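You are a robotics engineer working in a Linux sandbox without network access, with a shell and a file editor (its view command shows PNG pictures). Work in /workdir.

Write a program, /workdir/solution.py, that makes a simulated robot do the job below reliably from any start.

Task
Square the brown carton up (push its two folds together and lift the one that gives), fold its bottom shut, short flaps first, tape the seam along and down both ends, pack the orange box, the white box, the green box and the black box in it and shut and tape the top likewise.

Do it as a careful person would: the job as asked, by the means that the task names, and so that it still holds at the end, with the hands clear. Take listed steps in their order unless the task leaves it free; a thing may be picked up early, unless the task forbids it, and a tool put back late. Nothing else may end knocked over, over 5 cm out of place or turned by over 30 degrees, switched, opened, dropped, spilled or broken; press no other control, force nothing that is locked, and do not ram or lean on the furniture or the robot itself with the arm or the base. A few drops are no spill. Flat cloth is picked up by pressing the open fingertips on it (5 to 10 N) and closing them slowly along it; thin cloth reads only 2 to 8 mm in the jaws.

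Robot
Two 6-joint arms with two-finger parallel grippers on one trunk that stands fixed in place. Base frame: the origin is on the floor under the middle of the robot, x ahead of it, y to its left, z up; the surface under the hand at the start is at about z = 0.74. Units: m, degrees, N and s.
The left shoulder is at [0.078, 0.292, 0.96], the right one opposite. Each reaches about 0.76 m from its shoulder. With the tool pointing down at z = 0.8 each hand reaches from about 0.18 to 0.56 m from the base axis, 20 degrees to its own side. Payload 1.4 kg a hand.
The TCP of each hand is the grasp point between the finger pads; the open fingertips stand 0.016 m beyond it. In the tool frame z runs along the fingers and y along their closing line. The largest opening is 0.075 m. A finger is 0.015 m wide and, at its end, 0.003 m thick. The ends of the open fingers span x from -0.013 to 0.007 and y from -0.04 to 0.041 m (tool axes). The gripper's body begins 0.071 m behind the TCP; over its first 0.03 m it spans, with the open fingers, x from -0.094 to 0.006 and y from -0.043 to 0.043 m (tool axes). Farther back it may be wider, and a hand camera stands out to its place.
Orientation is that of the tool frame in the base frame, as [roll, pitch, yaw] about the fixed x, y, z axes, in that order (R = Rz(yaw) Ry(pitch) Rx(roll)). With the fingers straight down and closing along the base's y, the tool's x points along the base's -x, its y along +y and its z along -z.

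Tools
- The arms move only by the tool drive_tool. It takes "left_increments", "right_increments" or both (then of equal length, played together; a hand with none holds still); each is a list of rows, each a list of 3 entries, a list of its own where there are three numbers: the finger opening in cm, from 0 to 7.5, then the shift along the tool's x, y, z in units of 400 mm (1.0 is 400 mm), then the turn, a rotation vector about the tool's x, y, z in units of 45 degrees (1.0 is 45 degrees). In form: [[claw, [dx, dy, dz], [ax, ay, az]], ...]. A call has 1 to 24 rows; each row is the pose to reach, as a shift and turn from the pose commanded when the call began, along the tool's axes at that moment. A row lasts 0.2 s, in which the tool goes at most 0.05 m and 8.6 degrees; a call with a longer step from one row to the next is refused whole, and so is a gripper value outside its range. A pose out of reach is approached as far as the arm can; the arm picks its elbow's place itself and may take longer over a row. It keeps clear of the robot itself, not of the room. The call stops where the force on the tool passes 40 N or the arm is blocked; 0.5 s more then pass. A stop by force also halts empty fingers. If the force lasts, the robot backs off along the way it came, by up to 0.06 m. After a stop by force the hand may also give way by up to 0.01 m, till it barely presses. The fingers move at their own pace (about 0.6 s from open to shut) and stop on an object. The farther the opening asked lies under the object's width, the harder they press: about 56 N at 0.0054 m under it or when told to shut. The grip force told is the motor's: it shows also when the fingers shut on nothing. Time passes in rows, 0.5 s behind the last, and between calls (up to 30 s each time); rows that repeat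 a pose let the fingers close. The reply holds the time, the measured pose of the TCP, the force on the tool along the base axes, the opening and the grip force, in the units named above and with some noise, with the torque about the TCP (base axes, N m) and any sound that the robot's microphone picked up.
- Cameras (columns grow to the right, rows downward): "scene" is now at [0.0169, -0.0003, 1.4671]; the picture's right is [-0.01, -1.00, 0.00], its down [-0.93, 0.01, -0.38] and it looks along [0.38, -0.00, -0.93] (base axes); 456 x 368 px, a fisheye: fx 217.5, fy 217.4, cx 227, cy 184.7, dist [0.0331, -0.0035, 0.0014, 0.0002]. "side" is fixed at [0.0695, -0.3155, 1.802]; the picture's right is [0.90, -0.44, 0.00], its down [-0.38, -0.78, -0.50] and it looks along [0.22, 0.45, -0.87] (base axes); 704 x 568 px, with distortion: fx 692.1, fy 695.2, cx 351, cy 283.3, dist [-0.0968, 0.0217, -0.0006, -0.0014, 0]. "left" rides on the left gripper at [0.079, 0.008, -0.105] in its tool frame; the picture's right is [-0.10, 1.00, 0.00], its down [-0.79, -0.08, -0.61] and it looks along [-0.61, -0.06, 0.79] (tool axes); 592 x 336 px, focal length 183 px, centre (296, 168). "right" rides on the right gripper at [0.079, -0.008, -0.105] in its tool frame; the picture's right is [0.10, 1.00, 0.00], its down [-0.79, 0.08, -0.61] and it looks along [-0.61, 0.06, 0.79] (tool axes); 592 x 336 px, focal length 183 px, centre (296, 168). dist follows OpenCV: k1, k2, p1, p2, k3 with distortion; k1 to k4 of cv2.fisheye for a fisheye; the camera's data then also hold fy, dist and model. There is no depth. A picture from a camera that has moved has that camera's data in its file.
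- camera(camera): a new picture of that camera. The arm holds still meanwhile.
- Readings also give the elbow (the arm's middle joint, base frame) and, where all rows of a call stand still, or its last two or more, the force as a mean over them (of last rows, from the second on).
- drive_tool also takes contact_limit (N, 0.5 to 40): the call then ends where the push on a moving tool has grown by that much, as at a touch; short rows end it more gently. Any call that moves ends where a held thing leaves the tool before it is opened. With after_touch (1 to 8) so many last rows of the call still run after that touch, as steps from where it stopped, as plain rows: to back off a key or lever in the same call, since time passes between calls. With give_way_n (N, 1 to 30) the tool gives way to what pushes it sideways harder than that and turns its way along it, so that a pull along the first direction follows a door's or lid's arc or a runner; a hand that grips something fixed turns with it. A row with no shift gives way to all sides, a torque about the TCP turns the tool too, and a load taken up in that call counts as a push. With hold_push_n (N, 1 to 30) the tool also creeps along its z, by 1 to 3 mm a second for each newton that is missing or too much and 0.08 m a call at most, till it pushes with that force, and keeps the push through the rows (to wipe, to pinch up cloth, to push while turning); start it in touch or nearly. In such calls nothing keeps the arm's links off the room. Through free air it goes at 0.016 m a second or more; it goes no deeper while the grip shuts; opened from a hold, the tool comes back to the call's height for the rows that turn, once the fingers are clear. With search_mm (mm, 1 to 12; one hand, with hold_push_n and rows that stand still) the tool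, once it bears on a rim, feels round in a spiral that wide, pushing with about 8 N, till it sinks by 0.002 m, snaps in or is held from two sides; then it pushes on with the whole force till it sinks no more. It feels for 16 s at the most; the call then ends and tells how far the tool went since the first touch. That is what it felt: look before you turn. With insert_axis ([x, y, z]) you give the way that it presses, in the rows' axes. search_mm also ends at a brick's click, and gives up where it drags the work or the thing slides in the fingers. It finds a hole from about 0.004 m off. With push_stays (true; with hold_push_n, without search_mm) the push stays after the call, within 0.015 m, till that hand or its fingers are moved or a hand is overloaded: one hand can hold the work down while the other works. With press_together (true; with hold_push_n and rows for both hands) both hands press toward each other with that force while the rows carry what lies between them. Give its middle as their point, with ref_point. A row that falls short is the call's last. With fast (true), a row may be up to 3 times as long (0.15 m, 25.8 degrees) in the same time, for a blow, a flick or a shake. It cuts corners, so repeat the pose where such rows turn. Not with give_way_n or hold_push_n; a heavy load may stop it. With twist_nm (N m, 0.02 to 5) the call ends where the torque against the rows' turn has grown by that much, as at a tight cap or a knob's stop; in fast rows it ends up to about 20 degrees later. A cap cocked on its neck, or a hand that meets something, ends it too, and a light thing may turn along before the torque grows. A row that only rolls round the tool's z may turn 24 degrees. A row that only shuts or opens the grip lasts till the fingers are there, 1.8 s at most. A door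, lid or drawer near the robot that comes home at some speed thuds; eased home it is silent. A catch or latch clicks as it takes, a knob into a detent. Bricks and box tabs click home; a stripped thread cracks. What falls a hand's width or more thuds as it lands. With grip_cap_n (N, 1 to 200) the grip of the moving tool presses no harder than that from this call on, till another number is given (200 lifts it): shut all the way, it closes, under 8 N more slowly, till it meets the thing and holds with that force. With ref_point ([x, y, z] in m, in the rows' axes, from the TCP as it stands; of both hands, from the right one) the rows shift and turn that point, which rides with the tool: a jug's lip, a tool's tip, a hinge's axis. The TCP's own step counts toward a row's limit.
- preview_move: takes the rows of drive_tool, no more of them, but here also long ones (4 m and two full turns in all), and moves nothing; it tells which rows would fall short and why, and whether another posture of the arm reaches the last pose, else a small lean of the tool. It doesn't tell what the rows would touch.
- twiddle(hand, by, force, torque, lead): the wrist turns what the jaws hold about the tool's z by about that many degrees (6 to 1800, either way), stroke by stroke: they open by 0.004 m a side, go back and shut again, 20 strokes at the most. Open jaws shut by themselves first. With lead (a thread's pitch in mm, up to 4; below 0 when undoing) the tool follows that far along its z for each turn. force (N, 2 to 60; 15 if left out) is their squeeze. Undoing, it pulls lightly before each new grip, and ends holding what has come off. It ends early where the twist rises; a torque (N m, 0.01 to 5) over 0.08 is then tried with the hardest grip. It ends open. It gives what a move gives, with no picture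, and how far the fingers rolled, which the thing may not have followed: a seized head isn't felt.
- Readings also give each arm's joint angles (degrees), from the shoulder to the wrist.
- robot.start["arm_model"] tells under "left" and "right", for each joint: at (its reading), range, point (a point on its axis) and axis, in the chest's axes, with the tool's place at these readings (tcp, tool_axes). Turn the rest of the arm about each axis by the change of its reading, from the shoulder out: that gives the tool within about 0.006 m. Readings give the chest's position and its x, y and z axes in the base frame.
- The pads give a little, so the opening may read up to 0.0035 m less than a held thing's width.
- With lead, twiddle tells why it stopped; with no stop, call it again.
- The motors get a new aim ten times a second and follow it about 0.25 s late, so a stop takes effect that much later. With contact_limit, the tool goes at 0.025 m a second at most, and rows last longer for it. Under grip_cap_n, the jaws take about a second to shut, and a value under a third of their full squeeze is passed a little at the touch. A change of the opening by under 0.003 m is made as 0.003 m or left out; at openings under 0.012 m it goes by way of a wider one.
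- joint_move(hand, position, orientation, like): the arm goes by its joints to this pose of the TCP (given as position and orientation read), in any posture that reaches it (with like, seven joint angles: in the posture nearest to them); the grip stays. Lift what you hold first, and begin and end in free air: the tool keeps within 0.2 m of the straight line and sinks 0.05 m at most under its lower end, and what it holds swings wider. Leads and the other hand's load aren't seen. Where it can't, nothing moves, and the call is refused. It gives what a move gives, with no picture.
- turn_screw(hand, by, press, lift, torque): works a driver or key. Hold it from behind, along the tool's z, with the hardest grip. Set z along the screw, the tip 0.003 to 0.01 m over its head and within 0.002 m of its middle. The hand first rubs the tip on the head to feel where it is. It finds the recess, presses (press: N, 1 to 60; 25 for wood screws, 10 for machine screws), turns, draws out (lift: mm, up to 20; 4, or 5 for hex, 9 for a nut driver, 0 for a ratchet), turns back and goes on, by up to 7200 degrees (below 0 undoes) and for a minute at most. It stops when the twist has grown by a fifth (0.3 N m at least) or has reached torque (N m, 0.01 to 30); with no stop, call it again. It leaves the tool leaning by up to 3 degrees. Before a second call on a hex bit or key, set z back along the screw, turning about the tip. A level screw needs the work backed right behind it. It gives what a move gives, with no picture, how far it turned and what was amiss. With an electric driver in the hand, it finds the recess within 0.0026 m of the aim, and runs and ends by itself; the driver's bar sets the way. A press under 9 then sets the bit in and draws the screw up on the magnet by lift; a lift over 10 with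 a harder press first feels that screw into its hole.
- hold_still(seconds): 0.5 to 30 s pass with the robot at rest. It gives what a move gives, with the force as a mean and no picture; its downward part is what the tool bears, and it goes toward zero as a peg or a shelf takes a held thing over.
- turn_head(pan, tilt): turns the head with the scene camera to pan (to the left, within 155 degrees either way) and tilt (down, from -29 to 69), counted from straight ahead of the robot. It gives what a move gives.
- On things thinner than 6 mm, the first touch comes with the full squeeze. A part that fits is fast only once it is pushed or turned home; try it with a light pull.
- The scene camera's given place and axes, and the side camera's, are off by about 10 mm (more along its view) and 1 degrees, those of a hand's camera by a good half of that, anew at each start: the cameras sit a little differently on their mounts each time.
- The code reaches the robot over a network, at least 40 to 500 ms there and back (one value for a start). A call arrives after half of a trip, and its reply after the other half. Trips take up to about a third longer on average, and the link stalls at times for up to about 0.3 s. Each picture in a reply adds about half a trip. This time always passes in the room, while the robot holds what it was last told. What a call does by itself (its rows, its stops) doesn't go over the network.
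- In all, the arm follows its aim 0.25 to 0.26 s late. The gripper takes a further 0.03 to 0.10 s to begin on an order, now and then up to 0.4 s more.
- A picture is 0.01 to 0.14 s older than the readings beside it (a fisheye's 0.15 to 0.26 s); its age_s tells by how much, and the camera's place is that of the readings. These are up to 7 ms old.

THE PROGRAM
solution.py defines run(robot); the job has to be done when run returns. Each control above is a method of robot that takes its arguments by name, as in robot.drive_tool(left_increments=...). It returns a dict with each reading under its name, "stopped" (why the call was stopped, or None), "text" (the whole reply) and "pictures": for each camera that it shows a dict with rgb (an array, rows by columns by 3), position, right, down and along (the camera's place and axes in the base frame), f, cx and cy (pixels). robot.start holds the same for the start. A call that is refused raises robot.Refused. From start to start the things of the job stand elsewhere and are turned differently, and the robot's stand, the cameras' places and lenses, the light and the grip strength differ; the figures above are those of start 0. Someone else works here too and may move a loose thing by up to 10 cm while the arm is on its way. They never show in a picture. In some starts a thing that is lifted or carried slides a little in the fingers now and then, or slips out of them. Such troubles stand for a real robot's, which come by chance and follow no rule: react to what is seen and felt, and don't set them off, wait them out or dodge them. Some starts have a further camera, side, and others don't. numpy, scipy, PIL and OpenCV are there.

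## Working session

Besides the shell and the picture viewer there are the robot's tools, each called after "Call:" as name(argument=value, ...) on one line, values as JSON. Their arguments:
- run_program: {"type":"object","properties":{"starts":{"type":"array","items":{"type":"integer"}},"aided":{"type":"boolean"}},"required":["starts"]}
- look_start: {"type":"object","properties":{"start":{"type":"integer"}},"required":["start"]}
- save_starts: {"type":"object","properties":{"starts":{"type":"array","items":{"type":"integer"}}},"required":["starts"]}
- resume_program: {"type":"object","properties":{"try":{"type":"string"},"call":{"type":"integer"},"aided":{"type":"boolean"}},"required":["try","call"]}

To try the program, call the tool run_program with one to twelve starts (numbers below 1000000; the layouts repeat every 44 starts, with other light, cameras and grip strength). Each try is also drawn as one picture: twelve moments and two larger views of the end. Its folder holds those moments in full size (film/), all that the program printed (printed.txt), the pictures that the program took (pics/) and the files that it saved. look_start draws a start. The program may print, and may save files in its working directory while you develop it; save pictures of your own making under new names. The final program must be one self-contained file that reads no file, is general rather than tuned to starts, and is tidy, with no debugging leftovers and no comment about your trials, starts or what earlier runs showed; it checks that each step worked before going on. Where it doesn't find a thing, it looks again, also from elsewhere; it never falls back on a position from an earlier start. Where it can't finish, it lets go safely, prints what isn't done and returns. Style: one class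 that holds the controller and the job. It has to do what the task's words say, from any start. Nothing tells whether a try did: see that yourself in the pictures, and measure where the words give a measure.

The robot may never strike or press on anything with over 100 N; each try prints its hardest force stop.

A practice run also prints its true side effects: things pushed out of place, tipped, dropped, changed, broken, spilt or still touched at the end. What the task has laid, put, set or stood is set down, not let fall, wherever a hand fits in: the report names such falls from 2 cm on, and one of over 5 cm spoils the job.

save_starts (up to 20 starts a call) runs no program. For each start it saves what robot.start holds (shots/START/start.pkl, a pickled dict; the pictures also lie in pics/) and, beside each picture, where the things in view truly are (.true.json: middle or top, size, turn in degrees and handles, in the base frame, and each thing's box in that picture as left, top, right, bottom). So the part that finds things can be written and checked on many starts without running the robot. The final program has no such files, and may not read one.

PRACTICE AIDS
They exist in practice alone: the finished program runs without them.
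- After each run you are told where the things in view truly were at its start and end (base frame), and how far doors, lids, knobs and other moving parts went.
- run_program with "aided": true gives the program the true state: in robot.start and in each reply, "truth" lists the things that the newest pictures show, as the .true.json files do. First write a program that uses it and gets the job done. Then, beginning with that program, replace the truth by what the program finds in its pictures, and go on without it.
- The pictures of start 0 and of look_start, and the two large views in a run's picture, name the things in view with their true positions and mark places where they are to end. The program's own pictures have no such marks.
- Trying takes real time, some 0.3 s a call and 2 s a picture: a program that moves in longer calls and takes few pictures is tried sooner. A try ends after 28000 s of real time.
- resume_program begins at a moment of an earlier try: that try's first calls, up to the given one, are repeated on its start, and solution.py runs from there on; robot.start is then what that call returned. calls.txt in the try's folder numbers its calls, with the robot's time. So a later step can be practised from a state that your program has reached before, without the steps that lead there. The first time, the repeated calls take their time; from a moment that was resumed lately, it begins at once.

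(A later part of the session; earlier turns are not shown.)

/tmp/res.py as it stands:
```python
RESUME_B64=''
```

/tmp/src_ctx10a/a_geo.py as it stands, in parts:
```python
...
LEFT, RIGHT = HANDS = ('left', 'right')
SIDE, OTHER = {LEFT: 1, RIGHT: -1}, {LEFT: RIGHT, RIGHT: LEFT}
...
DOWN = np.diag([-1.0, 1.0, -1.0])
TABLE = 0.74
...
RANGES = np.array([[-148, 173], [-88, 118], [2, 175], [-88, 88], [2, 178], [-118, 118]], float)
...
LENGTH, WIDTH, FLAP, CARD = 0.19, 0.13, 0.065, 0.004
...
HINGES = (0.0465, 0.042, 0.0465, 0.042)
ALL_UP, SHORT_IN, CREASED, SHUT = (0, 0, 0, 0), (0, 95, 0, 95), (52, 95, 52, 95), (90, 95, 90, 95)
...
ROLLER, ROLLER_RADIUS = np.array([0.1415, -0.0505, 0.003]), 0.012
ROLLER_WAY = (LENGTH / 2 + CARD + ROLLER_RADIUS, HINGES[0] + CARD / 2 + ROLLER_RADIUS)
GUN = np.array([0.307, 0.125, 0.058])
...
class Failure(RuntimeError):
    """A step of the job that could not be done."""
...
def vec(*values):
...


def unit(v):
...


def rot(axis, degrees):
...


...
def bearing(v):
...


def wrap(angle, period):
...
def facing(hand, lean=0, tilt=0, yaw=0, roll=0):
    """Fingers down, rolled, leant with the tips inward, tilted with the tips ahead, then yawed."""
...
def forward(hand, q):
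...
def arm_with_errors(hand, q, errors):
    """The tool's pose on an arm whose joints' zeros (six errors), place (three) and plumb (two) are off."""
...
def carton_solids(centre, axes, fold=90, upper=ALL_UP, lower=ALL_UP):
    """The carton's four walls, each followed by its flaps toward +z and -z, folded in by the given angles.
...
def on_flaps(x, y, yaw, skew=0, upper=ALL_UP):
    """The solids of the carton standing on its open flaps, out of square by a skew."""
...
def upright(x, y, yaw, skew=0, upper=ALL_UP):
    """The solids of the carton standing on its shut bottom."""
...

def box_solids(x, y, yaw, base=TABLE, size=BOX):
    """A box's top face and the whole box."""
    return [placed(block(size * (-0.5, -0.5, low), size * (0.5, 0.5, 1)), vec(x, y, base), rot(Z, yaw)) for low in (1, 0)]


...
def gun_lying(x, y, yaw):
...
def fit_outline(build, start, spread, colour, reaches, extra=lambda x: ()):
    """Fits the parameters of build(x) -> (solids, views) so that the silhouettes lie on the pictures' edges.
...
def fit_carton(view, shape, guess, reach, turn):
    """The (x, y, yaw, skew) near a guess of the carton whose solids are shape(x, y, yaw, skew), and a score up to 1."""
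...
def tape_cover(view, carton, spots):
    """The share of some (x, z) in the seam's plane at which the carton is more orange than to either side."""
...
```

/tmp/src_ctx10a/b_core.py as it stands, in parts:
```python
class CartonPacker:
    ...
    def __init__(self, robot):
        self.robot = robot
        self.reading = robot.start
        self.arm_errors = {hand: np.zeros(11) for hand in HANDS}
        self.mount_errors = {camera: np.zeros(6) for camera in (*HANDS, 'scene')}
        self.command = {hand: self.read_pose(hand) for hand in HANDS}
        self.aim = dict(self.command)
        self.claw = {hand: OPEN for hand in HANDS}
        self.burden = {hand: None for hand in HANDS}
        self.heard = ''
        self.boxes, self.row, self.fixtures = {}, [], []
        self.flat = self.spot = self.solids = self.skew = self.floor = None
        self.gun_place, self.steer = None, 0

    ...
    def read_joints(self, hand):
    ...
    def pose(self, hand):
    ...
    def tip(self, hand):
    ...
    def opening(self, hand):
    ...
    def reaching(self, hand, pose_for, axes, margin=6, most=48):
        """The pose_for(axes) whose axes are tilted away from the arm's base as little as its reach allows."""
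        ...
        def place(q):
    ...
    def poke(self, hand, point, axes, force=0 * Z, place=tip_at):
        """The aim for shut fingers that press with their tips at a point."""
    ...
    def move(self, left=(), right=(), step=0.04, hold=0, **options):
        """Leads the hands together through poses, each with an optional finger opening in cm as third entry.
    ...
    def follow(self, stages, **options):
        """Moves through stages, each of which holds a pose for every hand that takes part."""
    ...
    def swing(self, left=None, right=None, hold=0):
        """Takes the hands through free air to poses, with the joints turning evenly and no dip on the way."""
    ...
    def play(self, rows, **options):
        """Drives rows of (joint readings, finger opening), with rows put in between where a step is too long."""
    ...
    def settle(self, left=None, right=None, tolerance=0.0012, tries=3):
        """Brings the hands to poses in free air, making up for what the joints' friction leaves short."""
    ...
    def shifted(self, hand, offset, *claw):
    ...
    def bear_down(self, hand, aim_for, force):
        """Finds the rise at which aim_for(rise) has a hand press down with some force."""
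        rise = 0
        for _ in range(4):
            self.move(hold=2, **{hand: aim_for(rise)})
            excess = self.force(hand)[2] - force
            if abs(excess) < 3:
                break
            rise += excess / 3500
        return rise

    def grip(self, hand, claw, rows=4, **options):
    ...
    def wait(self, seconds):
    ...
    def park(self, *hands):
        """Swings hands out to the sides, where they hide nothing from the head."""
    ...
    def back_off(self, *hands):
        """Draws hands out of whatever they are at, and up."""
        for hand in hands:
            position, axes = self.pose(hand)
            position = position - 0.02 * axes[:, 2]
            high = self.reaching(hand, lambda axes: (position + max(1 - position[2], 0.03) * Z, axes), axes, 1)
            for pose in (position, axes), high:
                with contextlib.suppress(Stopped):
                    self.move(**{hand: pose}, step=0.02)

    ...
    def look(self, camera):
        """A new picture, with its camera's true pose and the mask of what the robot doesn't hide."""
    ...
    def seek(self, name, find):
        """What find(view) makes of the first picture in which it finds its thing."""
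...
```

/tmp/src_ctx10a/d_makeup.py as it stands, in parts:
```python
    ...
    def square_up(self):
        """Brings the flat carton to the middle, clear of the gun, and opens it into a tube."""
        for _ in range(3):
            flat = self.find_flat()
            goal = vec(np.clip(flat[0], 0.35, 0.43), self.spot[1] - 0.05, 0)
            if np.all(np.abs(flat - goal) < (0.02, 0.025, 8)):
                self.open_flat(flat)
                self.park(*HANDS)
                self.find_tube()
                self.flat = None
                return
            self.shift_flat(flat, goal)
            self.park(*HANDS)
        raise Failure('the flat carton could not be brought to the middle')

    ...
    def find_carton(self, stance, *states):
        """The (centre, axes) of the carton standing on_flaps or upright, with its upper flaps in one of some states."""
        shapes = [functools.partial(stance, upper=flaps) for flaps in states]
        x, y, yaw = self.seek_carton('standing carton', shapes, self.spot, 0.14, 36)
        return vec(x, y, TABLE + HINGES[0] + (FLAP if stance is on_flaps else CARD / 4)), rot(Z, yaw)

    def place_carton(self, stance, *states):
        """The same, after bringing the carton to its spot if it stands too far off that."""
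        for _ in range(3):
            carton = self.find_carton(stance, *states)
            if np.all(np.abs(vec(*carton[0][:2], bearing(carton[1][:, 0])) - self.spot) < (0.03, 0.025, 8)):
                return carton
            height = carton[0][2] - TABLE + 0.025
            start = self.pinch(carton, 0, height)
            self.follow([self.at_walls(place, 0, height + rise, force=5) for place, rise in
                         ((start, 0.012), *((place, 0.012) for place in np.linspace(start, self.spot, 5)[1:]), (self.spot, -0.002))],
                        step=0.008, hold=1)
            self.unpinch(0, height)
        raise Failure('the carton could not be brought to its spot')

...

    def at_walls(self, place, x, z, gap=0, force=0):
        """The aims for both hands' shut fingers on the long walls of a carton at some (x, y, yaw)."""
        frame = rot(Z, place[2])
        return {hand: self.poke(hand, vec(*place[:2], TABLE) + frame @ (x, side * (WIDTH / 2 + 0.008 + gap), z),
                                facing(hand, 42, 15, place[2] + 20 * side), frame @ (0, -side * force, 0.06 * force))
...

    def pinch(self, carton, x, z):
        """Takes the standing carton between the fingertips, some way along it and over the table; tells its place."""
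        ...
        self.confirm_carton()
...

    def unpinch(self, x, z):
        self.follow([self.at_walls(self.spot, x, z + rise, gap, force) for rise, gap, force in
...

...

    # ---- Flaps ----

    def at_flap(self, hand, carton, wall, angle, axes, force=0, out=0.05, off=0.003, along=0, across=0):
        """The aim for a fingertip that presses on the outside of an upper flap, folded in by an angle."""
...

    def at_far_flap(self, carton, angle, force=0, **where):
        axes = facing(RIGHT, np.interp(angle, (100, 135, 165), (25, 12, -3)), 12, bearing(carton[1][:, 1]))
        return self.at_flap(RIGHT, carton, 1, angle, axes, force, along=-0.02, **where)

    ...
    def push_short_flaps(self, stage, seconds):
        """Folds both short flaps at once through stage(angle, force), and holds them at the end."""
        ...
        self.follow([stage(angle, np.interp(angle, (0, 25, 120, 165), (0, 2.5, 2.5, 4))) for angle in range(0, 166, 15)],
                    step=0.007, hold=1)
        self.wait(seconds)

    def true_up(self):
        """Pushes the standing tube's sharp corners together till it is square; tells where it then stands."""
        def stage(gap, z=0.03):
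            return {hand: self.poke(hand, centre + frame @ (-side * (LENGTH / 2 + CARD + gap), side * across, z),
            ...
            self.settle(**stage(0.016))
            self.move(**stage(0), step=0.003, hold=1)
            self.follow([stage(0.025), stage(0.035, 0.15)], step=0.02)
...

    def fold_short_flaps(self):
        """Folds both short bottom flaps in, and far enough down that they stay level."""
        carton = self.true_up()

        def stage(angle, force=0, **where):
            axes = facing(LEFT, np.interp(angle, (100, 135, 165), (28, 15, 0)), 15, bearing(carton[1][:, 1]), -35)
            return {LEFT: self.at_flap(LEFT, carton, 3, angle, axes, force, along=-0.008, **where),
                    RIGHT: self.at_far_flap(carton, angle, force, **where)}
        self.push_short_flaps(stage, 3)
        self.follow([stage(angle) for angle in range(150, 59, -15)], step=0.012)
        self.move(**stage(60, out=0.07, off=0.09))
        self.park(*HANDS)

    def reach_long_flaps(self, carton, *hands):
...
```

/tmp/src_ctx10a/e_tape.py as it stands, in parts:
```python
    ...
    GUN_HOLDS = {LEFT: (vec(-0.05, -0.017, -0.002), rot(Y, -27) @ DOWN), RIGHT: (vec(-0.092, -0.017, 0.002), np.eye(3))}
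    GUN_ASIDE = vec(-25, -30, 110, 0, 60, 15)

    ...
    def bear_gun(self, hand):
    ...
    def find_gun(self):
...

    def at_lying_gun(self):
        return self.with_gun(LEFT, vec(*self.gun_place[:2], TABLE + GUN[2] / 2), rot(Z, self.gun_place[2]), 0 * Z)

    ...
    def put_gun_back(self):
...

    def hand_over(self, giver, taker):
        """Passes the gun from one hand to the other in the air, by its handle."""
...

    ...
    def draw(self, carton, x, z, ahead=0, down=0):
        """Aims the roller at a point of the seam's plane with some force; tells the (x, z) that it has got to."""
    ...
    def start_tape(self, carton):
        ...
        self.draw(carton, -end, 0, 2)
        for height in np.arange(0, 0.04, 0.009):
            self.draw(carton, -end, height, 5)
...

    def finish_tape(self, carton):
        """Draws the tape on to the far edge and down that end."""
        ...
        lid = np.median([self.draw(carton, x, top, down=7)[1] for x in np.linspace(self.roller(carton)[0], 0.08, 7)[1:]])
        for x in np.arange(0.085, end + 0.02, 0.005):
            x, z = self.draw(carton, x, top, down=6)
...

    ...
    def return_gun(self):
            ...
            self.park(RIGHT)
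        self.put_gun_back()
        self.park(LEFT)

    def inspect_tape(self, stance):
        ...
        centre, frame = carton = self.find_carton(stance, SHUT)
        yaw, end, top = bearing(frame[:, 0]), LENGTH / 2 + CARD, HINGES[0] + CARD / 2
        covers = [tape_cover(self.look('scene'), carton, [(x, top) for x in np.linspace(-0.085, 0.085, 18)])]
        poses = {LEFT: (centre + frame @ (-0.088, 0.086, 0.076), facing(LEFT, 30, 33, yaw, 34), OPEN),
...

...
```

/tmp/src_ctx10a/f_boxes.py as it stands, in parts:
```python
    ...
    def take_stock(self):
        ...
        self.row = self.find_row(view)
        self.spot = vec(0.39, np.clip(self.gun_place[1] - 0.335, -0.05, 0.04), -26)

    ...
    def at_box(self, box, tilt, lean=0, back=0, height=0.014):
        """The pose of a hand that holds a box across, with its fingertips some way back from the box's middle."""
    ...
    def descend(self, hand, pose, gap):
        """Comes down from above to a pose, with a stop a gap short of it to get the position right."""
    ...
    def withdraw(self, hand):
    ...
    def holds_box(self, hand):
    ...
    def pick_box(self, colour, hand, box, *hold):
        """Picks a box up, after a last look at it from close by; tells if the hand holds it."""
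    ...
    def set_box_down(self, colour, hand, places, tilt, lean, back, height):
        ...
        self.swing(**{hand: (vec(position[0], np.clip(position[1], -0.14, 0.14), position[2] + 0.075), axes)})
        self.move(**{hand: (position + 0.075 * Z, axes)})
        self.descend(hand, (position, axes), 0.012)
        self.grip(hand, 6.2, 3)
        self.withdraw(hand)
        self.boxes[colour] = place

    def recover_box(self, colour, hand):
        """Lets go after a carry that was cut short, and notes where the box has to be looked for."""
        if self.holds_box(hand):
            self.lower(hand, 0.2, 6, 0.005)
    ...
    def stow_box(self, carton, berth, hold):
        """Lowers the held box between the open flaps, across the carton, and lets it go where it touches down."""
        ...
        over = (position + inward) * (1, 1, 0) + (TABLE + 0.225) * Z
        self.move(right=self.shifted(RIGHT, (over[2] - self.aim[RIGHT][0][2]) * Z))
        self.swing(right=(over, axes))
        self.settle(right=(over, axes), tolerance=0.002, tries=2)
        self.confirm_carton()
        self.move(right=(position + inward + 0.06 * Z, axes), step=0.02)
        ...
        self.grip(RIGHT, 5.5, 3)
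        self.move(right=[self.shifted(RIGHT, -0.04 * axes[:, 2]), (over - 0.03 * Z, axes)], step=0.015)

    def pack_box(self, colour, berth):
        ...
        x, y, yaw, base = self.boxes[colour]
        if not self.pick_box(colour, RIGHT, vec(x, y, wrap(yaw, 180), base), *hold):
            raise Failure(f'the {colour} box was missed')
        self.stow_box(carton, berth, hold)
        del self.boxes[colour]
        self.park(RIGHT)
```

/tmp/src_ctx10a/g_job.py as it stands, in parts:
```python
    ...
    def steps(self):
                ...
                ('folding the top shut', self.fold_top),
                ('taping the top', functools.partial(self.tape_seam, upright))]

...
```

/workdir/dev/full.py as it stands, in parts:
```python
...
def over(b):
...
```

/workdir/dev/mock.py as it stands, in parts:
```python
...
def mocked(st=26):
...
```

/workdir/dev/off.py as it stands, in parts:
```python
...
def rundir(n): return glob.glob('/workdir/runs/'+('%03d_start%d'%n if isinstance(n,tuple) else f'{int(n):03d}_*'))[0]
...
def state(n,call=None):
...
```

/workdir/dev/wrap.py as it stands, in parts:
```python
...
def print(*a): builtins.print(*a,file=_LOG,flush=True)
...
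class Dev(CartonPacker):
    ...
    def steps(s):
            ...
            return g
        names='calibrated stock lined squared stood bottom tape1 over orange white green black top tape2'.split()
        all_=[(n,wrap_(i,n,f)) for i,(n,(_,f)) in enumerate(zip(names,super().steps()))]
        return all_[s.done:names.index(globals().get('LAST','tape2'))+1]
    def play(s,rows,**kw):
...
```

View /workdir/v/a.png

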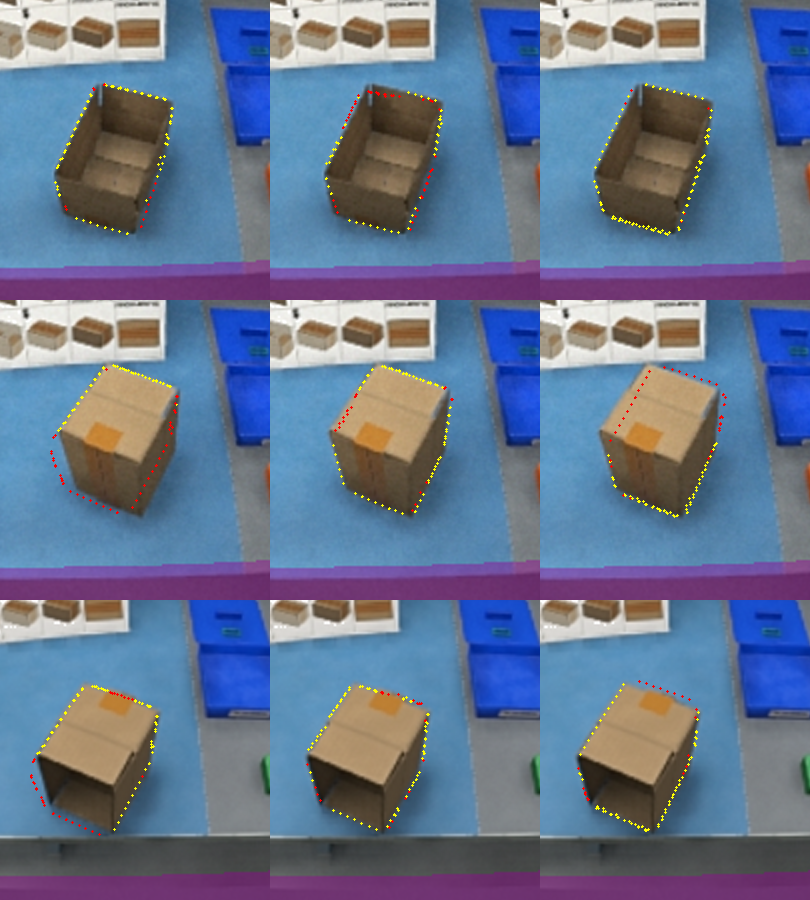

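```bash
cd /workdir && cat > /tmp/ed.py <<'E'
import sys
def sub(f,a,b):
    p='/workdir/src/'+f; s=open(p).read(); assert s.count(a)==1,(f,s.count(a),a[:60]); open(p,'w').write(s.replace(a,b))
def cut(f,a,z,b):
    p='/workdir/src/'+f; s=open(p).read(); assert s.count(a)==1,(f,s.count(a),a[:60]); i=s.index(a); j=s.index(z,i+1) if z else len(s); open(p,'w').write(s[:i]+b+s[j:])
E
cp /tmp/ed.py dev/ed.py; cat > /tmp/e.py <<'E'
exec(open('/workdir/dev/ed.py').read())
sub('a_geo.py','''def box_solids(''','''def on_end(x, y, yaw, skew=0, upper=ALL_UP):
    """The solids of the carton standing on a short wall, with its open top toward the robot."""
    return carton_solids(vec(x, y, TABLE + LENGTH / 2 + CARD), rot(Z, yaw) @ rot(Y, -90), 90 + skew, upper, SHUT)


def frame_of(solids, yaw):
    """The (centre, axes) of a carton with some solids."""
    return np.mean(solids[::3], axis=(0, 1)), rot(Z, yaw)


def box_solids(''')
sub('a_geo.py','''ROLLER_WAY = (LENGTH''','''SEAM = [(x, HINGES[0] + CARD / 2) for x in np.linspace(-0.085, 0.085, 18)]
ROLLER_WAY = (LENGTH''')
sub('b_core.py','''        self.gun_place, self.steer = None, 0''','''        self.gun_place = self.gun_home = self.steer = None''')
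sub('b_core.py','''        for hand in hands:
            position, axes = self.pose(hand)
            position = position - 0.02''','''        for hand in hands:
            with contextlib.suppress(Stopped):
                self.play({hand: [(np.clip(self.read_joints(hand), RANGES[:, 0] + 7, RANGES[:, 1] - 7), self.claw[hand])]})
            position, axes = self.aim[hand] = self.pose(hand)
            position = position - 0.02''')
sub('d_makeup.py','self.spot[1] - 0.05, 0)','self.gun_place[1] - 0.375, 0)')
cut('d_makeup.py','        return vec(x, y, TABLE + HINGES[0] + (FLAP','\n    def place_carton','        return frame_of(self.solids, yaw)\n')
sub('d_makeup.py','''            self.unpinch(0, height)''','''            self.unpinch()''')
cut('d_makeup.py','    def at_walls(','    def pinch(','''    def at_walls(self, place, x, z, gap=0, force=0, twists=(0, 0)):
        """The aims for both hands' shut fingers on the long walls of a carton at some (x, y, yaw)."""
        frame = rot(Z, place[2])
        return {hand: self.poke(hand, vec(*place[:2], TABLE) + frame @ (x, side * (WIDTH / 2 + 0.008 + gap), z),
                                rot(frame[:, 1], twist) @ facing(hand, 42, 15, place[2] + 20 * side),
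                                frame @ (0, -side * force, 0.06 * force))
                for (hand, side), twist in zip(SIDE.items(), twists)}

''')
cut('d_makeup.py','    def unpinch(','    # ---- Flaps','''    def unpinch(self):
        x, _, z = ((self.tip(LEFT) + self.tip(RIGHT)) / 2 - (*self.spot[:2], TABLE)) @ rot(Z, self.spot[2])
        self.follow([self.at_walls(self.spot, x, z + rise, gap, force) for rise, gap, force in
                     ((-0.001, 0, 1), (0, 0.012, 0), (0.02, 0.04, 0))], step=0.008)
        self.follow([self.at_walls(self.spot, x, 0.22, 0.05)])
        self.park(*HANDS)

    def find_stance(self):
        """Tells how the carton with its taped bottom stands: on_flaps, on_end or upright."""
        def find(view):
            (place, score), (_, on_end_score) = (fit_carton(view, stance, self.spot, 0.18, 36) for stance in (upright, on_end))
            if max(score, on_end_score) < 0.7:
                return None
            if on_end_score > score - 0.15:
                return on_end
            return on_flaps if tape_cover(view, frame_of(on_flaps(*place), place[2]), SEAM) > 0.6 else upright
        return self.seek('standing carton', find)

    def roll_over(self, stance):
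        """Pinches the long walls off centre, lifts till the carton swings round, and rolls it onto its bottom."""
        back, above, half = 0.045, 0.078, LENGTH / 2 + CARD
        radius, inward = np.hypot(half + back, above), above - HINGES[0] - CARD / 2
        x, z = (-back, HINGES[0] + FLAP - inward) if stance is on_flaps else (-inward, half + back)
        start = self.pinch(self.find_carton(stance, SHUT if stance is on_flaps else ALL_UP), x, z)
        for share in (0.4, 0.7, 1):
            self.follow([self.at_walls(start, x + 0.02 * share, z + (radius + 0.015 - z) * share, force=5)], step=0.01, hold=1)
        # Twisting the fingertips against each other frees the carton from their friction.
        self.follow([self.at_walls(self.spot, -half + 0.01, radius + 0.015, force=5, twists=twists)
                     for twists in ((0, 0), (-12, 24), (24, -12), (24, 24))], step=0.015, hold=2)

        def rolled(angles):
            return [self.at_walls(self.spot, radius * np.sin(np.radians(angle)) - half, radius * np.cos(np.radians(angle)) - 0.003,
                                  force=5, twists=[np.interp(angle, (20, 45), (24, 0))] * 2) for angle in angles]
        self.follow(rolled(range(5, 46, 8)), step=0.008)
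        with contextlib.suppress(Stopped):
            self.follow(rolled(range(50, 66, 5)), step=0.003, contact_limit=10)
        self.unpinch()

    def turn_over(self):
        if (stance := self.find_stance()) is not upright:
            self.roll_over(stance)
            if self.find_stance() is not upright:
                raise Failure('the carton did not turn over')

''')
sub('d_makeup.py','''        return self.at_flap(RIGHT, carton, 1, angle, axes, force, along=-0.02, **where)''','''        return self.at_flap(RIGHT, carton, 1, angle, axes, force, along=along, **where)''')
sub('d_makeup.py','''    def at_far_flap(self, carton, angle, force=0, **where):''','''    def at_far_flap(self, carton, angle, force=0, along=-0.02, **where):''')
sub('d_makeup.py','''                    step=0.007, hold=1)
        self.wait(seconds)''','''                    step=0.007, hold=1, contact_limit=25)
        self.wait(seconds)''')
sub('d_makeup.py','''        def stage(gap, z=0.03):''','''        def stage(gap, z=0.01):''')
sub('d_makeup.py','''        for _ in range(3):
            centre, frame = self.place_carton(on_flaps, ALL_UP, SHORT_IN)
            if abs(self.skew) < 4:''','''        for depth in (0.003, 0.005, 0.007, 0.009):
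            centre, frame = self.place_carton(on_flaps, ALL_UP, SHORT_IN)
            if abs(self.skew) < 4.5:''')
sub('d_makeup.py','''self.move(**stage(0), step=0.003, hold=1)''','''self.move(**stage(-depth), step=0.003, hold=1)''')
cut('d_makeup.py','''        """Folds both short bottom flaps in, and far''','''        self.push_short_flaps(stage, 3)''','''        """Folds both short bottom flaps in, and far enough down that they stay level.

        The two pushes meet head on, but for an offset that shears the tube toward square.
        """
        carton = self.true_up()
        offset = 0.001 * self.skew

        def stage(angle, force=0, **where):
            axes = facing(LEFT, np.interp(angle, (100, 135, 165), (28, 15, 0)), 15, bearing(carton[1][:, 1]), -35)
            return {LEFT: self.at_flap(LEFT, carton, 3, angle, axes, force, along=offset - 0.021, **where),
                    RIGHT: self.at_far_flap(carton, angle, force, -offset - 0.015, **where)}
''')
cut('e_tape.py','    def at_lying_gun(','    def hand_over(','''    def at_lying_gun(self, place, hold):
        frame = rot(Z, place[2])
        return vec(*place[:2], TABLE + GUN[2] / 2) + frame @ hold[0], frame @ hold[1]

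    def holds_gun(self, hand):
        return self.claw[hand] == 0 and abs(self.opening(hand) - 0.022) < 0.005

    def grasp_gun(self, hold):
        """Grips the lying gun with the left hand, after a last look at it from close by."""
        position, axes = self.at_lying_gun(self.gun_place, hold)
        self.swing(left=(position + (0.02, 0, 0.15), axes, 6), hold=2)
        view = self.look(LEFT)
        self.gun_place, [(points, matched)] = fit_outline(lambda x: (gun_lying(*x), [view]), self.gun_place,
                                                          (0.01, 0.01, 4), 'red', (14, 6, 3))
        if matched < 0.6 * points:
            raise Failure('the tape gun is not where it was')
        position, axes = self.at_lying_gun(self.gun_place, hold)
        self.move((position - 0.05 * axes[:, 2], axes))
        self.settle((position, axes))
        self.grip(LEFT, 0)
        if not self.holds_gun(LEFT):
            raise Failure('the tape gun was missed')
        if self.gun_home is None:
            self.gun_home = self.gun_place

    def release_gun(self, position, axes):
        self.bear_gun(None)
        self.move((position, axes), hold=2)
        self.grip(LEFT, 6)
        self.move([(position - 0.05 * axes[:, 2], axes), (position - 0.05 * axes[:, 2] + 0.1 * Z, axes)])
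        self.park(LEFT)

    def slide_gun(self, goal_for):
        """Slides the gun over the mat till it lies near goal_for(its place)."""
        for _ in range(4):
            self.find_gun()
            if np.all(np.abs(self.gun_place - goal_for(self.gun_place)) < (0.015, 0.02, 10)):
                return
            self.grasp_gun(self.SLIDING_HOLD)
            position, axes = self.at_lying_gun(goal_for(self.gun_place), self.SLIDING_HOLD)
            self.move((position + 0.003 * Z, axes), step=0.008, hold=1)
            self.release_gun(position, axes)
        raise Failure('the tape gun could not be slid to its place')

    def take_gun(self):
        """Picks the gun up with the left hand, which needs some room between it and the robot's body."""
        self.slide_gun(lambda place: np.maximum(place, (0.405, -np.inf, -np.inf)))
        self.grasp_gun(self.GUN_HOLDS[LEFT])
        self.bear_gun(LEFT)
        self.move([self.shifted(LEFT, height * Z) for height in (0.01, 0.05, 0.2)], step=0.025)

    def put_gun_down(self):
        position, axes = self.at_lying_gun(self.gun_place, self.GUN_HOLDS[LEFT])
        self.swing(left=(position + 0.16 * Z, axes))
        self.move((position + 0.04 * Z, axes))
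        self.settle((position + 0.018 * Z, axes), tries=2)
        self.move((position - 0.003 * Z, axes), step=0.004, hold=1)
        self.release_gun(position, axes)

''')
sub('e_tape.py','''    GUN_ASIDE =''','''    SLIDING_HOLD = (vec(-0.085, -0.017, 0.004), DOWN)
    GUN_ASIDE =''')
sub('e_tape.py','''        self.put_gun_back()
        self.park(LEFT)
''','''        self.put_gun_down()
''')
cut('e_tape.py','''        for height in np.arange(0, 0.04, 0.009):''','''    def finish_tape''','''        wall = np.median([self.draw(carton, -end, height, 5)[0] for height in np.arange(0, 0.04, 0.009)])
        for height in np.arange(0.04, top + 0.028, 0.004):
            if self.draw(carton, -end, height, 3.3 + 100 * max(height - top, 0))[0] > wall + 0.013:
                break
        else:
            raise Failure('the roller is caught at the near end')
        self.steer = 0
        for x in np.arange(wall + 0.018, -0.025, 0.014):
            if self.draw(carton, x, top, down=7)[1] < top - 0.02:
                raise Failure('the roller fell back off the lid')

''')
sub('e_tape.py','np.arange(0.085, end + 0.02, 0.005)','np.arange(0.085, end + 0.036, 0.005)')
sub('e_tape.py','''        yaw, end, top = bearing(frame[:, 0]), LENGTH / 2 + CARD, HINGES[0] + CARD / 2
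        covers = [tape_cover(self.look('scene'), carton, [(x, top) for x in np.linspace(-0.085, 0.085, 18)])]''','''        yaw, end = bearing(frame[:, 0]), LENGTH / 2 + CARD
        covers = [tape_cover(self.look('scene'), carton, SEAM)]''')
sub('f_boxes.py','np.clip(self.gun_place[1] - 0.335, -0.05, 0.04)','np.clip(0, self.gun_place[1] - 0.42, self.gun_place[1] - 0.28)')
sub('f_boxes.py','''        self.move(right=self.shifted(RIGHT, (over[2] - self.aim[RIGHT][0][2]) * Z))
        self.swing(right=(over, axes))
        self.settle(right=(over, axes), tolerance=0.002, tries=2)
''','''        over = self.reaching(RIGHT, lambda axes: (over, axes), axes, 3)
        self.move(right=self.shifted(RIGHT, (over[0][2] - self.aim[RIGHT][0][2]) * Z))
        self.swing(right=over)
        self.settle(right=over, tolerance=0.002, tries=2)
''')
sub('f_boxes.py','(over - 0.03 * Z, axes)]','(over[0] - 0.03 * Z, over[1])]')
sub('g_job.py','for _ in range(3):','for _ in range(4):')
sub('g_job.py','''functools.partial(self.tape_seam, upright))]''','''functools.partial(self.tape_seam, upright)),
                ('putting the tape gun back', functools.partial(self.slide_gun, lambda _: self.gun_home))]''')
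E
python3 /tmp/e.py && sed -i "s/black top tape2'.split/black top tape2 home'.split/; s/'LAST','tape2'/'LAST','home'/" dev/wrap.py && cat > /tmp/g.py <<'E'
exec(open('/workdir/dev/mock.py').read())
b=mocked()
for e4 in (-5.5,0,5.5):
 for yc in(-0.05,0,0.045):
  for xc in (0.36,0.42):
    b.arm_errors[RIGHT]=np.zeros(11); b.arm_errors[RIGHT][3]=e4; b.arm_errors[RIGHT][6:9]=forward(RIGHT,b.REST_POSTURE)[0]-arm_with_errors(RIGHT,b.REST_POSTURE,b.arm_errors[RIGHT])[0]
    b.confirm_carton=lambda:0; b.lower=lambda *a:0; b.holds_box=lambda h:True; s=''
    for berth in b.BERTHS:
        b.low.clear(); b.aim[RIGHT]=b.command[RIGHT]=(vec(0.38,-0.4,0.84),DOWN)
        try: b.stow_box((vec(xc,yc,0.787),rot(Z,-26)),berth,(10,0,0.015,0.019))
        except Failure as e: s+='F'
        s+=' %s'%sorted(set(int(x[0]) for x in b.low))[:3]
    print(e4,yc,xc,s)
E
python3 /tmp/g.py
```

```text
-5.5 -0.05 0.36 F [3, 8, 33] [3, 4, 13] [3, 5, 8]F [3, 4, 13]
-5.5 -0.05 0.42  [3, 6, 8]F [3, 6, 10]F [3, 4, 5] [3, 6, 10]
-5.5 0 0.36 F [3, 4, 8]F [3, 4, 10] [3, 6, 10] [3, 4, 10]
-5.5 0 0.42  [3, 5, 11]F [3, 8, 32]F [3, 4, 5] [3, 8, 12]
-5.5 0.045 0.36  [3, 4, 8]F [3, 4, 9] [3, 6, 8] [3, 4, 9]
-5.5 0.045 0.42  [3, 6, 7]F [3, 4, 8] [-6, 3, 4] [3, 4, 7]
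0 -0.05 0.36  [11, 16, 18] [11, 20, 24]F [10, 11, 14] [11, 20, 24]
0 -0.05 0.42  [5, 9, 11]F [11, 14, 18] [3, 6, 10] [11, 14, 18]
0 0 0.36 F [10, 11, 14] [11, 17, 21] [9, 11, 12] [11, 17, 21]
0 0 0.42  [5, 9, 11] [9, 11, 14] [3, 6, 11] [9, 11, 14]
0 0.045 0.36  [6, 11, 14]F [11, 12, 17]F [5, 9, 11]F [11, 12, 17]
0 0.045 0.42  [3, 7, 11] [4, 10, 11]F [6, 7, 11] [4, 10, 11]
5.5 -0.05 0.36  [17, 18, 23] [17, 26, 30] [17, 21, 24] [17, 26, 30]
5.5 -0.05 0.42 F [10, 15, 17] [17, 21, 25] [8, 12, 16] [17, 21, 25]
5.5 0 0.36 F [17, 22, 47] [17, 23, 27] [16, 17, 20] [17, 23, 27]
5.5 0 0.42  [7, 12, 15] [17, 21, 24] [5, 10, 13]F [17, 21, 41]
5.5 0.045 0.36  [14, 17, 19]F [17, 19, 23]F [13, 17, 37]F [17, 19, 24]
5.5 0.045 0.42  [4, 10, 14] [9, 15, 17]F [7, 11, 17] [9, 15, 17]
```

```bash
cd /workdir && cat > /tmp/e.py <<'E'
exec(open('/workdir/dev/ed.py').read())
sub('f_boxes.py','''        self.move(**{hand: (position + 0.075 * Z, axes)})
        self.descend(hand, (position, axes), 0.012)
        self.grip(hand, 6.2, 3)
        self.withdraw(hand)
        self.boxes[colour] = place
''','''        self.move(**{hand: (position + 0.075 * Z, axes)})
        self.release_box(hand, (position, axes))
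        self.boxes[colour] = place

    def release_box(self, hand, pose):
        self.descend(hand, pose, 0.012)
        self.grip(hand, 6.2, 3)
        self.withdraw(hand)
''')
cut('f_boxes.py','''        if not self.pick_box(colour, RIGHT, vec(''','''        del self.boxes[colour]''','''        box = vec(x, y, wrap(yaw, 180), base)
        if not self.pick_box(colour, RIGHT, box, *hold):
            raise Failure(f'the {colour} box was missed')
        try:
            self.stow_box(carton, berth, hold)
        except Failure:
            if self.holds_box(RIGHT):
                self.back_off(RIGHT)
                self.swing(right=self.above(RIGHT, self.at_box(box, *hold)))
                self.release_box(RIGHT, self.at_box(box, *hold))
            raise
''')
E
python3 /tmp/e.py; cat > dev/hang.py <<'E'
# hang.py run start from to
exec(open('/workdir/dev/off.py').read())
r=(int(sys.argv[1]),int(sys.argv[2])); b=state(r); F=rot(Z,-26)
for l in open(rundir(r)+'/calls.jsonl'):
    x=json.loads(l); q=x['r']
    if not int(sys.argv[3])<=x['n']<=int(sys.argv[4]) or x['name']=='camera' or 'left_position' not in q: continue
    T={t['name'][13:]:vec(*t['centre']) for t in q.get('truth',[]) if t['name'].startswith('brown carton')}; b.reading=q
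    if not {'','front top flap','back wall'}<=set(T): continue
    v=(T['front top flap']-T[''])@F; c=(T['']+T['back wall'])/2; p=(b.tip(LEFT)+b.tip(RIGHT))/2; w=T['back wall']-T['']
    if np.linalg.norm(b.tip(LEFT)-b.tip(RIGHT))<0.2: print(x['n'],'th %.0f'%(np.degrees(np.arctan2(-v[0],-v[2]))%360),'axis',round(bearing(w)-90),round(np.degrees(np.arcsin(unit(w)[2]))),'pinch',(((p-(*b.spot[:2],TABLE))@F)*1000).round(),'c-p',(((c-p)@F)*1000).round(),'r %.0f'%(1000*np.linalg.norm(((c-p)@F)[::2])),*[(b.force(h)@F).round() for h in HANDS])
E
python3 dev/hang.py 66 1 396 404;  python3 dev/hang.py 66 3 474 481; python3 dev/hang.py 66 5 398 410; echo "LAST='white'" | dev/mk2.sh 66/3 tape1
```

```text
Traceback (most recent call last):
  File "/workdir/dev/hang.py", line 7, in <module>
    T={t['name'][13:]:vec(*t['centre']) for t in q.get('truth',[]) if t['name'].startswith('brown carton')}; b.reading=q
                           ~^^^^^^^^^^
KeyError: 'centre'
Traceback (most recent call last):
  File "/workdir/dev/hang.py", line 7, in <module>
    T={t['name'][13:]:vec(*t['centre']) for t in q.get('truth',[]) if t['name'].startswith('brown carton')}; b.reading=q
                           ~^^^^^^^^^^
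KeyError: 'centre'
Traceback (most recent call last):
  File "/workdir/dev/hang.py", line 7, in <module>
    T={t['name'][13:]:vec(*t['centre']) for t in q.get('truth',[]) if t['name'].startswith('brown carton')}; b.reading=q
                           ~^^^^^^^^^^
KeyError: 'centre'
resume 066_start3 call 465
```

Call:
resume_program(try="066_start3", call=465, aided=true)

```text
start 3: the program ran to its end; ended at 1044 s after 78 calls; force stops 2, the hardest at 50 N; side effects: none; picture: runs/069_start3/film.png
truly, at the start (base frame, m): brown carton middle [0.413, 0.095, 0.742], turned -65.0 degrees; orange box middle [0.729, -0.091, 0.757], turned -178.0 degrees; brown carton inside top [0.378, 0.078, 0.808], turned -65.0 degrees; white box middle [0.713, -0.01, 0.757], turned -176.0 degrees; green box middle [0.571, 0.186, 0.757], turned 61.0 degrees; black box middle [0.714, 0.23, 0.757], turned 94.0 degrees; brown carton left wall middle [0.4, 0.122, 0.748], turned to 2.0 degrees (shut 90.0, open 0.0); brown carton back bottom flap middle [0.398, -0.056, 0.75], turned to 0.0 degrees (shut 90.0, open 0.0); brown carton left top flap middle [0.468, 0.154, 0.748], turned to 0.0 degrees (shut 90.0, open 0.0); brown carton left bottom flap middle [0.333, 0.09, 0.748], turned to 0.0 degrees (shut 90.0, open 0.0); brown carton front top flap middle [0.485, 0.129, 0.742], turned to 0.0 degrees (shut 90.0, open 0.0); brown carton back wall middle [0.469, -0.022, 0.75], turned to 178.0 degrees (shut 90.0, open 0.0); brown carton front bottom flap middle [0.342, 0.061, 0.742], turned to 0.0 degrees (shut 90.0, open 0.0); red tape gun middle [0.544, 0.373, 0.769], turned 7.0 degrees; brown carton back top flap middle [0.54, 0.011, 0.75], turned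 to 0.0 degrees (shut 90.0, open 0.0); roll hub middle [0.39, 0.555, 0.756], turned -90.0 degrees
truly, at the end (base frame, m): brown carton middle [0.38, -0.03, 0.787], turned 155.0 degrees; orange box middle [0.338, 0.043, 0.764], turned -111.0 degrees; brown carton inside top [0.408, 0.03, 0.748], turned 155.0 degrees; white box middle [0.393, 0.02, 0.763], turned -114.0 degrees; green box middle [0.408, -0.304, 0.757], turned -180.0 degrees; black box middle [0.406, -0.541, 0.757], turned 179.0 degrees; roll hub middle [0.39, 0.555, 0.756], turned -90.0 degrees; clamp disc middle [0.4, 0.695, 0.747], turned -90.0 degrees; white guide roller middle [0.505, 0.535, 0.762], turned -90.0 degrees
truly, parts that move: brown carton left wall turns from 90 (shut) to 0 (open) degrees: 2 at the start, 2 to 135 on the way, 87 at the end; brown carton back bottom flap turns from 90 (shut) to 0 (open) degrees: 0 at the start, -21.1 to 90.8 on the way, 90.2 at the end; brown carton left top flap turns from 90 (shut) to 0 (open) degrees: 0 at the start, 0 to 0.8 on the way, 0.7 at the end; brown carton left bottom flap turns from 90 (shut) to 0 (open) degrees: 0 at the start, 0 to 167.1 on the way, 96 at the end; brown carton front top flap turns from 90 (shut) to 0 (open) degrees: 0 at the start, -0.6 to 5.2 on the way, 0.3 at the end; brown carton back wall turns from 90 (shut) to 0 (open) degrees: 178 at the start, 45 to 178 on the way, 93 at the end; brown carton front bottom flap turns from 90 (shut) to 0 (open) degrees: 0 at the start, -6.4 to 90.8 on the way, 90.3 at the end; brown carton back top flap turns from 90 (shut) to 0 (open) degrees: 0 at the start, -0.1 to 6.6 on the way, 0.8 at the end
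```

```bash
cd /workdir && cut -c1-200 runs/069*/log.txt; python3 dev/hang.py 69 3 466 495
```

```text
   carton [  0.389   0.042 -23.754  -3.367] 0.94 
   carton [  0.399   0.028 -24.73   10.174] 0.62 
   cover 1.00
   carton [  0.391   0.041 -23.514  -3.176] 0.90 {'upper': (90, 95, 90, 95)}
   confirm [-0. -0. -0.] [74 65]
   carton [  0.404   0.033 -24.31    1.321] 0.96 
   carton [  0.417   0.017 -25.818   9.416] 0.57 
   cover 0.00
== MARK over call 485 t=950
   carton [  0.404   0.033 -24.283   1.268] 0.96 {'upper': (0, 0, 0, 0)}
   pick orange right [10.     0.     0.015  0.019] 0.0463 True
   confirm [ 1.  0. -0.] [60 58]
   in carton ('orange', [-62, -19, 7], 4, 0)
== MARK orange call 513 t=996
   carton [  0.403   0.033 -24.103   1.068] 0.98 {'upper': (0, 0, 0, 0)}
   pick white right [10.     0.     0.015  0.019] 0.0463 True
   confirm [ 1. -0. -0.] [60 59]
   in carton ('orange', [-64, -17, 7], 3, 0) ('white', [-4, -16, 6], 0, 4)
== MARK white call 543 t=1044
The carton is packed, and shut and taped at both ends.Traceback (most recent call last):
  File "/workdir/dev/hang.py", line 7, in <module>
    T={t['name'][13:]:vec(*t['centre']) for t in q.get('truth',[]) if t['name'].startswith('brown carton')}; b.reading=q
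                           ~^^^^^^^^^^
KeyError: 'centre'
```

```bash
cd /workdir && sed -i "s/if t\['name'\].startswith('brown carton')}/if t['name'].startswith('brown carton') and 'centre' in t}/" dev/hang.py; python3 dev/hang.py 66 1 396 404;  python3 dev/hang.py 66 3 474 481; python3 dev/hang.py 66 5 398 410; echo; python3 dev/hang.py 69 3 466 484; echo "LAST='over'" | dev/mk2.sh 66/1 tape1
```

```text
396 th 0 axis -27 0 pinch [-49.  -3.  83.] c-p [44. -0. 29.] r 52 [-1.  7. -1.] [ 0. -7.  2.]
397 th 15 axis -27 -1 pinch [-38.  -2. 120.] c-p [49.  0. 13.] r 51 [-1.  5. -1.] [ 1. -5. -3.]
398 th 31 axis -27 -2 pinch [-28.  -2. 149.] c-p [50.  0. -4.] r 50 [-0.  6. -2.] [-1. -6. -2.]
399 th 57 axis -25 -5 pinch [-27.  -2. 177.] c-p [ 44.  -1. -30.] r 53 [ 0.  6. -1.] [ 1. -5. -2.]
400 th 121 axis -19 -13 pinch [-106.   12.  182.] c-p [  9.  -8. -55.] r 56 [4. 8. 0.] [ 3. -5.  1.]
401 th 151 axis -17 -2 pinch [-70.   1. 155.] c-p [ -7.  -2. -53.] r 53 [-2.  4. -0.] [-0. -6.  0.]
402 th 163 axis -17 0 pinch [ -4.   0. 128.] c-p [-18.  -1. -52.] r 55 [-2.  4.  1.] [-1. -7.  1.]
403 th 180 axis -18 1 pinch [25.  3. 95.] c-p [-33.  -3. -46.] r 57 [0. 5. 3.] [-1. -6.  4.]
404 th 180 axis -17 2 pinch [ 23.   8. 100.] c-p [-31.  -7. -51.] r 60 [ 1. -0. -2.] [-0. -2.  2.]
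474 th 0 axis -27 0 pinch [-50.  -2.  78.] c-p [49.  3. 33.] r 58 [-0.  6. -3.] [ 1. -9.  2.]
475 th 15 axis -28 -2 pinch [-36.   1. 116.] c-p [55.  2. 17.] r 58 [-1.  6. -2.] [-0. -6. -2.]
476 th 30 axis -28 -4 pinch [-26.   2. 146.] c-p [59.  1.  1.] r 59 [-0.  6. -2.] [ 1. -5. -3.]
477 th 53 axis -27 -7 pinch [-25.   2. 176.] c-p [ 53.  -2. -26.] r 59 [-0.  7. -2.] [ 0. -4. -2.]
478 th 62 axis -34 -6 pinch [-117.    2.  177.] c-p [ 48.  -8. -34.] r 59 [ 3.  5. -1.] [-0. -5. -2.]
479 th 78 axis -30 -3 pinch [-68.  -2. 155.] c-p [ 41.  -2. -39.] r 56 [-2.  5.  1.] [-1. -6.  2.]
480 th 91 axis -25 0 pinch [ -8.  -2. 124.] c-p [ 21.   3. -25.] r 33 [-4.  6.  2.] [-1. -8.  4.]
481 th 90 axis -25 0 pinch [39. -1. 69.] c-p [-7.  0. 29.] r 30 [-5.  6.  4.] [-3. -8.  4.]
398 th 360 axis -27 0 pinch [-38.   1.  82.] c-p [43.  0. 29.] r 52 [-1. -1. -1.] [-0. -1. -0.]
399 th 0 axis -27 0 pinch [-39.   2.  82.] c-p [45.  2. 29.] r 54 [-1.  7. -1.] [ -1. -10.   3.]
400 th 15 axis -29 -1 pinch [-26.   3. 119.] c-p [51.  0. 15.] r 53 [ 0.  5. -2.] [-2. -6. -2.]
401 th 33 axis -28 -3 pinch [-16.   4. 150.] c-p [53.  0. -4.] r 53 [ 0.  6. -2.] [ 0. -6. -2.]
402 th 157 axis -21 -4 pinch [-16.   4. 179.] c-p [-43.  -5. -53.] r 68 [-0.  5. -3.] [-0. -4. -1.]
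403 th 98 axis -30 -6 pinch [-114.    4.  180.] c-p [ 17.  -5. -58.] r 60 [ 3.  6. -1.] [-0. -4. -2.]
404 th 114 axis -23 -2 pinch [-65.  -2. 158.] c-p [  1.   1. -49.] r 49 [-2.  5.  2.] [ 0. -8.  5.]
405 th 142 axis -22 -1 pinch [  4.  -1. 131.] c-p [-16.   1. -35.] r 39 [-2.  6.  3.] [-0. -8.  3.]
406 th 178 axis -21 3 pinch [43. -2. 74.] c-p [-29.   1. -21.] r 36 [-3.  5.  1.] [-2. -7. -0.]

469 th 0 axis -27 0 pinch [-49.  -4.  78.] c-p [48.  4. 33.] r 58 [-0. -0.  1.] [ 0. -0.  1.]
471 th 0 axis -27 0 pinch [-50.  -2.  78.] c-p [48.  2. 33.] r 58 [ 2.  1. -1.] [-0. -2.  1.]
472 th 0 axis -27 0 pinch [-45.   0.  82.] c-p [44. -0. 29.] r 53 [ 1.  2. -2.] [ 1. -3.  0.]
473 th 0 axis -27 0 pinch [-45.  -0.  81.] c-p [44.  0. 30.] r 53 [ 0. -1. -3.] [ 1. -1. -0.]
474 th 0 axis -27 0 pinch [-44.  -1.  82.] c-p [43.  1. 29.] r 52 [ 1.  2. -0.] [ 0. -2.  0.]
475 th 0 axis -27 0 pinch [-49.  -1.  79.] c-p [48.  2. 32.] r 57 [ 0.  6. -1.] [-0. -7.  2.]
476 th 15 axis -28 -3 pinch [-39.   1. 117.] c-p [55.  3. 17.] r 57 [ 0.  6. -2.] [ 0. -6. -3.]
477 th 29 axis -28 -5 pinch [-32.   2. 146.] c-p [57.  1.  2.] r 57 [-0.  6. -2.] [-0. -6. -2.]
478 th 53 axis -28 -6 pinch [-25.   1. 175.] c-p [ 53.  -2. -25.] r 58 [ 1.  6. -2.] [ 0. -5. -1.]
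479 th 111 axis -26 -7 pinch [-90.   0. 177.] c-p [  7.  -5. -62.] r 62 [-2.  5. -1.] [-0. -8. -1.]
480 th 158 axis -23 -6 pinch [ 11.   2. 109.] c-p [-15.  -1. -24.] r 28 [ 1.  5. -1.] [-0. -4.  2.]
481 th 180 axis -22 0 pinch [43. -2. 62.] c-p [-25.   1. -15.] r 29 [-4.  4.  2.] [-2. -8.  1.]resume 066_start1 call 387
```

Call:
resume_program(try="066_start1", call=387, aided=true)

```text
start 1: the program ran to its end; ended at 724 s after 19 calls; force stops 0; side effects: none; picture: runs/070_start1/film.png
truly, at the start (base frame, m): orange box middle [0.474, -0.158, 0.757], turned 171.0 degrees; brown carton inside top [0.294, 0.043, 0.808], turned -108.0 degrees; white box middle [0.522, -0.072, 0.757], turned 25.0 degrees; green box middle [0.589, 0.079, 0.757], turned -113.0 degrees; black box middle [0.509, 0.188, 0.757], turned -154.0 degrees; brown carton left bottom flap middle [0.269, 0.083, 0.748], turned to 0.0 degrees (shut 90.0, open 0.0); brown carton left wall middle [0.341, 0.06, 0.748], turned to 2.0 degrees (shut 90.0, open 0.0); brown carton front bottom flap middle [0.257, 0.055, 0.742], turned to 0.0 degrees (shut 90.0, open 0.0); brown carton left top flap middle [0.412, 0.037, 0.748], turned to 0.0 degrees (shut 90.0, open 0.0); brown carton front top flap middle [0.407, 0.007, 0.742], turned to 0.0 degrees (shut 90.0, open 0.0); red tape gun middle [0.411, 0.339, 0.769], turned 12.0 degrees; brown carton back bottom flap middle [0.217, -0.069, 0.75], turned to 0.0 degrees (shut 90.0, open 0.0); brown carton back wall middle [0.292, -0.092, 0.75], turned to 178.0 degrees (shut 90.0, open 0.0); brown carton back top flap middle [0.368, -0.116, 0.75], turned to 0.0 degrees (shut 90.0, open 0.0); brown carton right bottom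 flap middle [0.212, -0.098, 0.744], turned to -0.0 degrees (shut 90.0, open 0.0); brown carton right wall middle [0.283, -0.121, 0.744], turned to 2.0 degrees (shut 90.0, open 0.0)
truly, at the end (base frame, m): brown carton middle [0.369, -0.051, 0.787], turned 154.0 degrees; orange box middle [0.362, -0.303, 0.757], turned -180.0 degrees; brown carton inside top [0.4, 0.011, 0.751], turned 154.0 degrees; white box middle [0.363, -0.457, 0.757], turned 1.0 degrees; green box middle [0.366, -0.537, 0.757], turned -180.0 degrees; black box middle [0.363, -0.382, 0.757], turned -179.0 degrees; roll hub middle [0.29, 0.505, 0.756], turned -90.0 degrees; clamp disc middle [0.3, 0.645, 0.747], turned -90.0 degrees; white guide roller middle [0.405, 0.485, 0.762], turned -90.0 degrees; black guide roller middle [0.47, 0.485, 0.762], turned -90.0 degrees; red tape gun middle [0.416, 0.344, 0.769], turned 13.0 degrees; guard film roll middle [0.29, 0.785, 0.755], turned -90.0 degrees; red end cap middle [0.54, 0.485, 0.747], turned 90.0 degrees
truly, parts that move: brown carton left bottom flap turns from 90 (shut) to 0 (open) degrees: 0 at the start, 0 to 166.8 on the way, 95.4 at the end; brown carton left wall turns from 90 (shut) to 0 (open) degrees: 2 at the start, 2 to 135.1 on the way, 87 at the end; brown carton front bottom flap turns from 90 (shut) to 0 (open) degrees: 0 at the start, -0.9 to 90.6 on the way, 90.3 at the end; brown carton left top flap turns from 90 (shut) to 0 (open) degrees: 0 at the start, 0 to 5.2 on the way, 1 at the end; brown carton front top flap turns from 90 (shut) to 0 (open) degrees: 0 at the start, -0.6 to 5.8 on the way, 1.5 at the end; brown carton back bottom flap turns from 90 (shut) to 0 (open) degrees: 0 at the start, -20.3 to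 90.5 on the way, 87.4 at the end; brown carton back wall turns from 90 (shut) to 0 (open) degrees: 178 at the start, 45 to 178 on the way, 93 at the end; brown carton back top flap turns from 90 (shut) to 0 (open) degrees: 0 at the start, -0.6 to 8.2 on the way, 0.8 at the end
```

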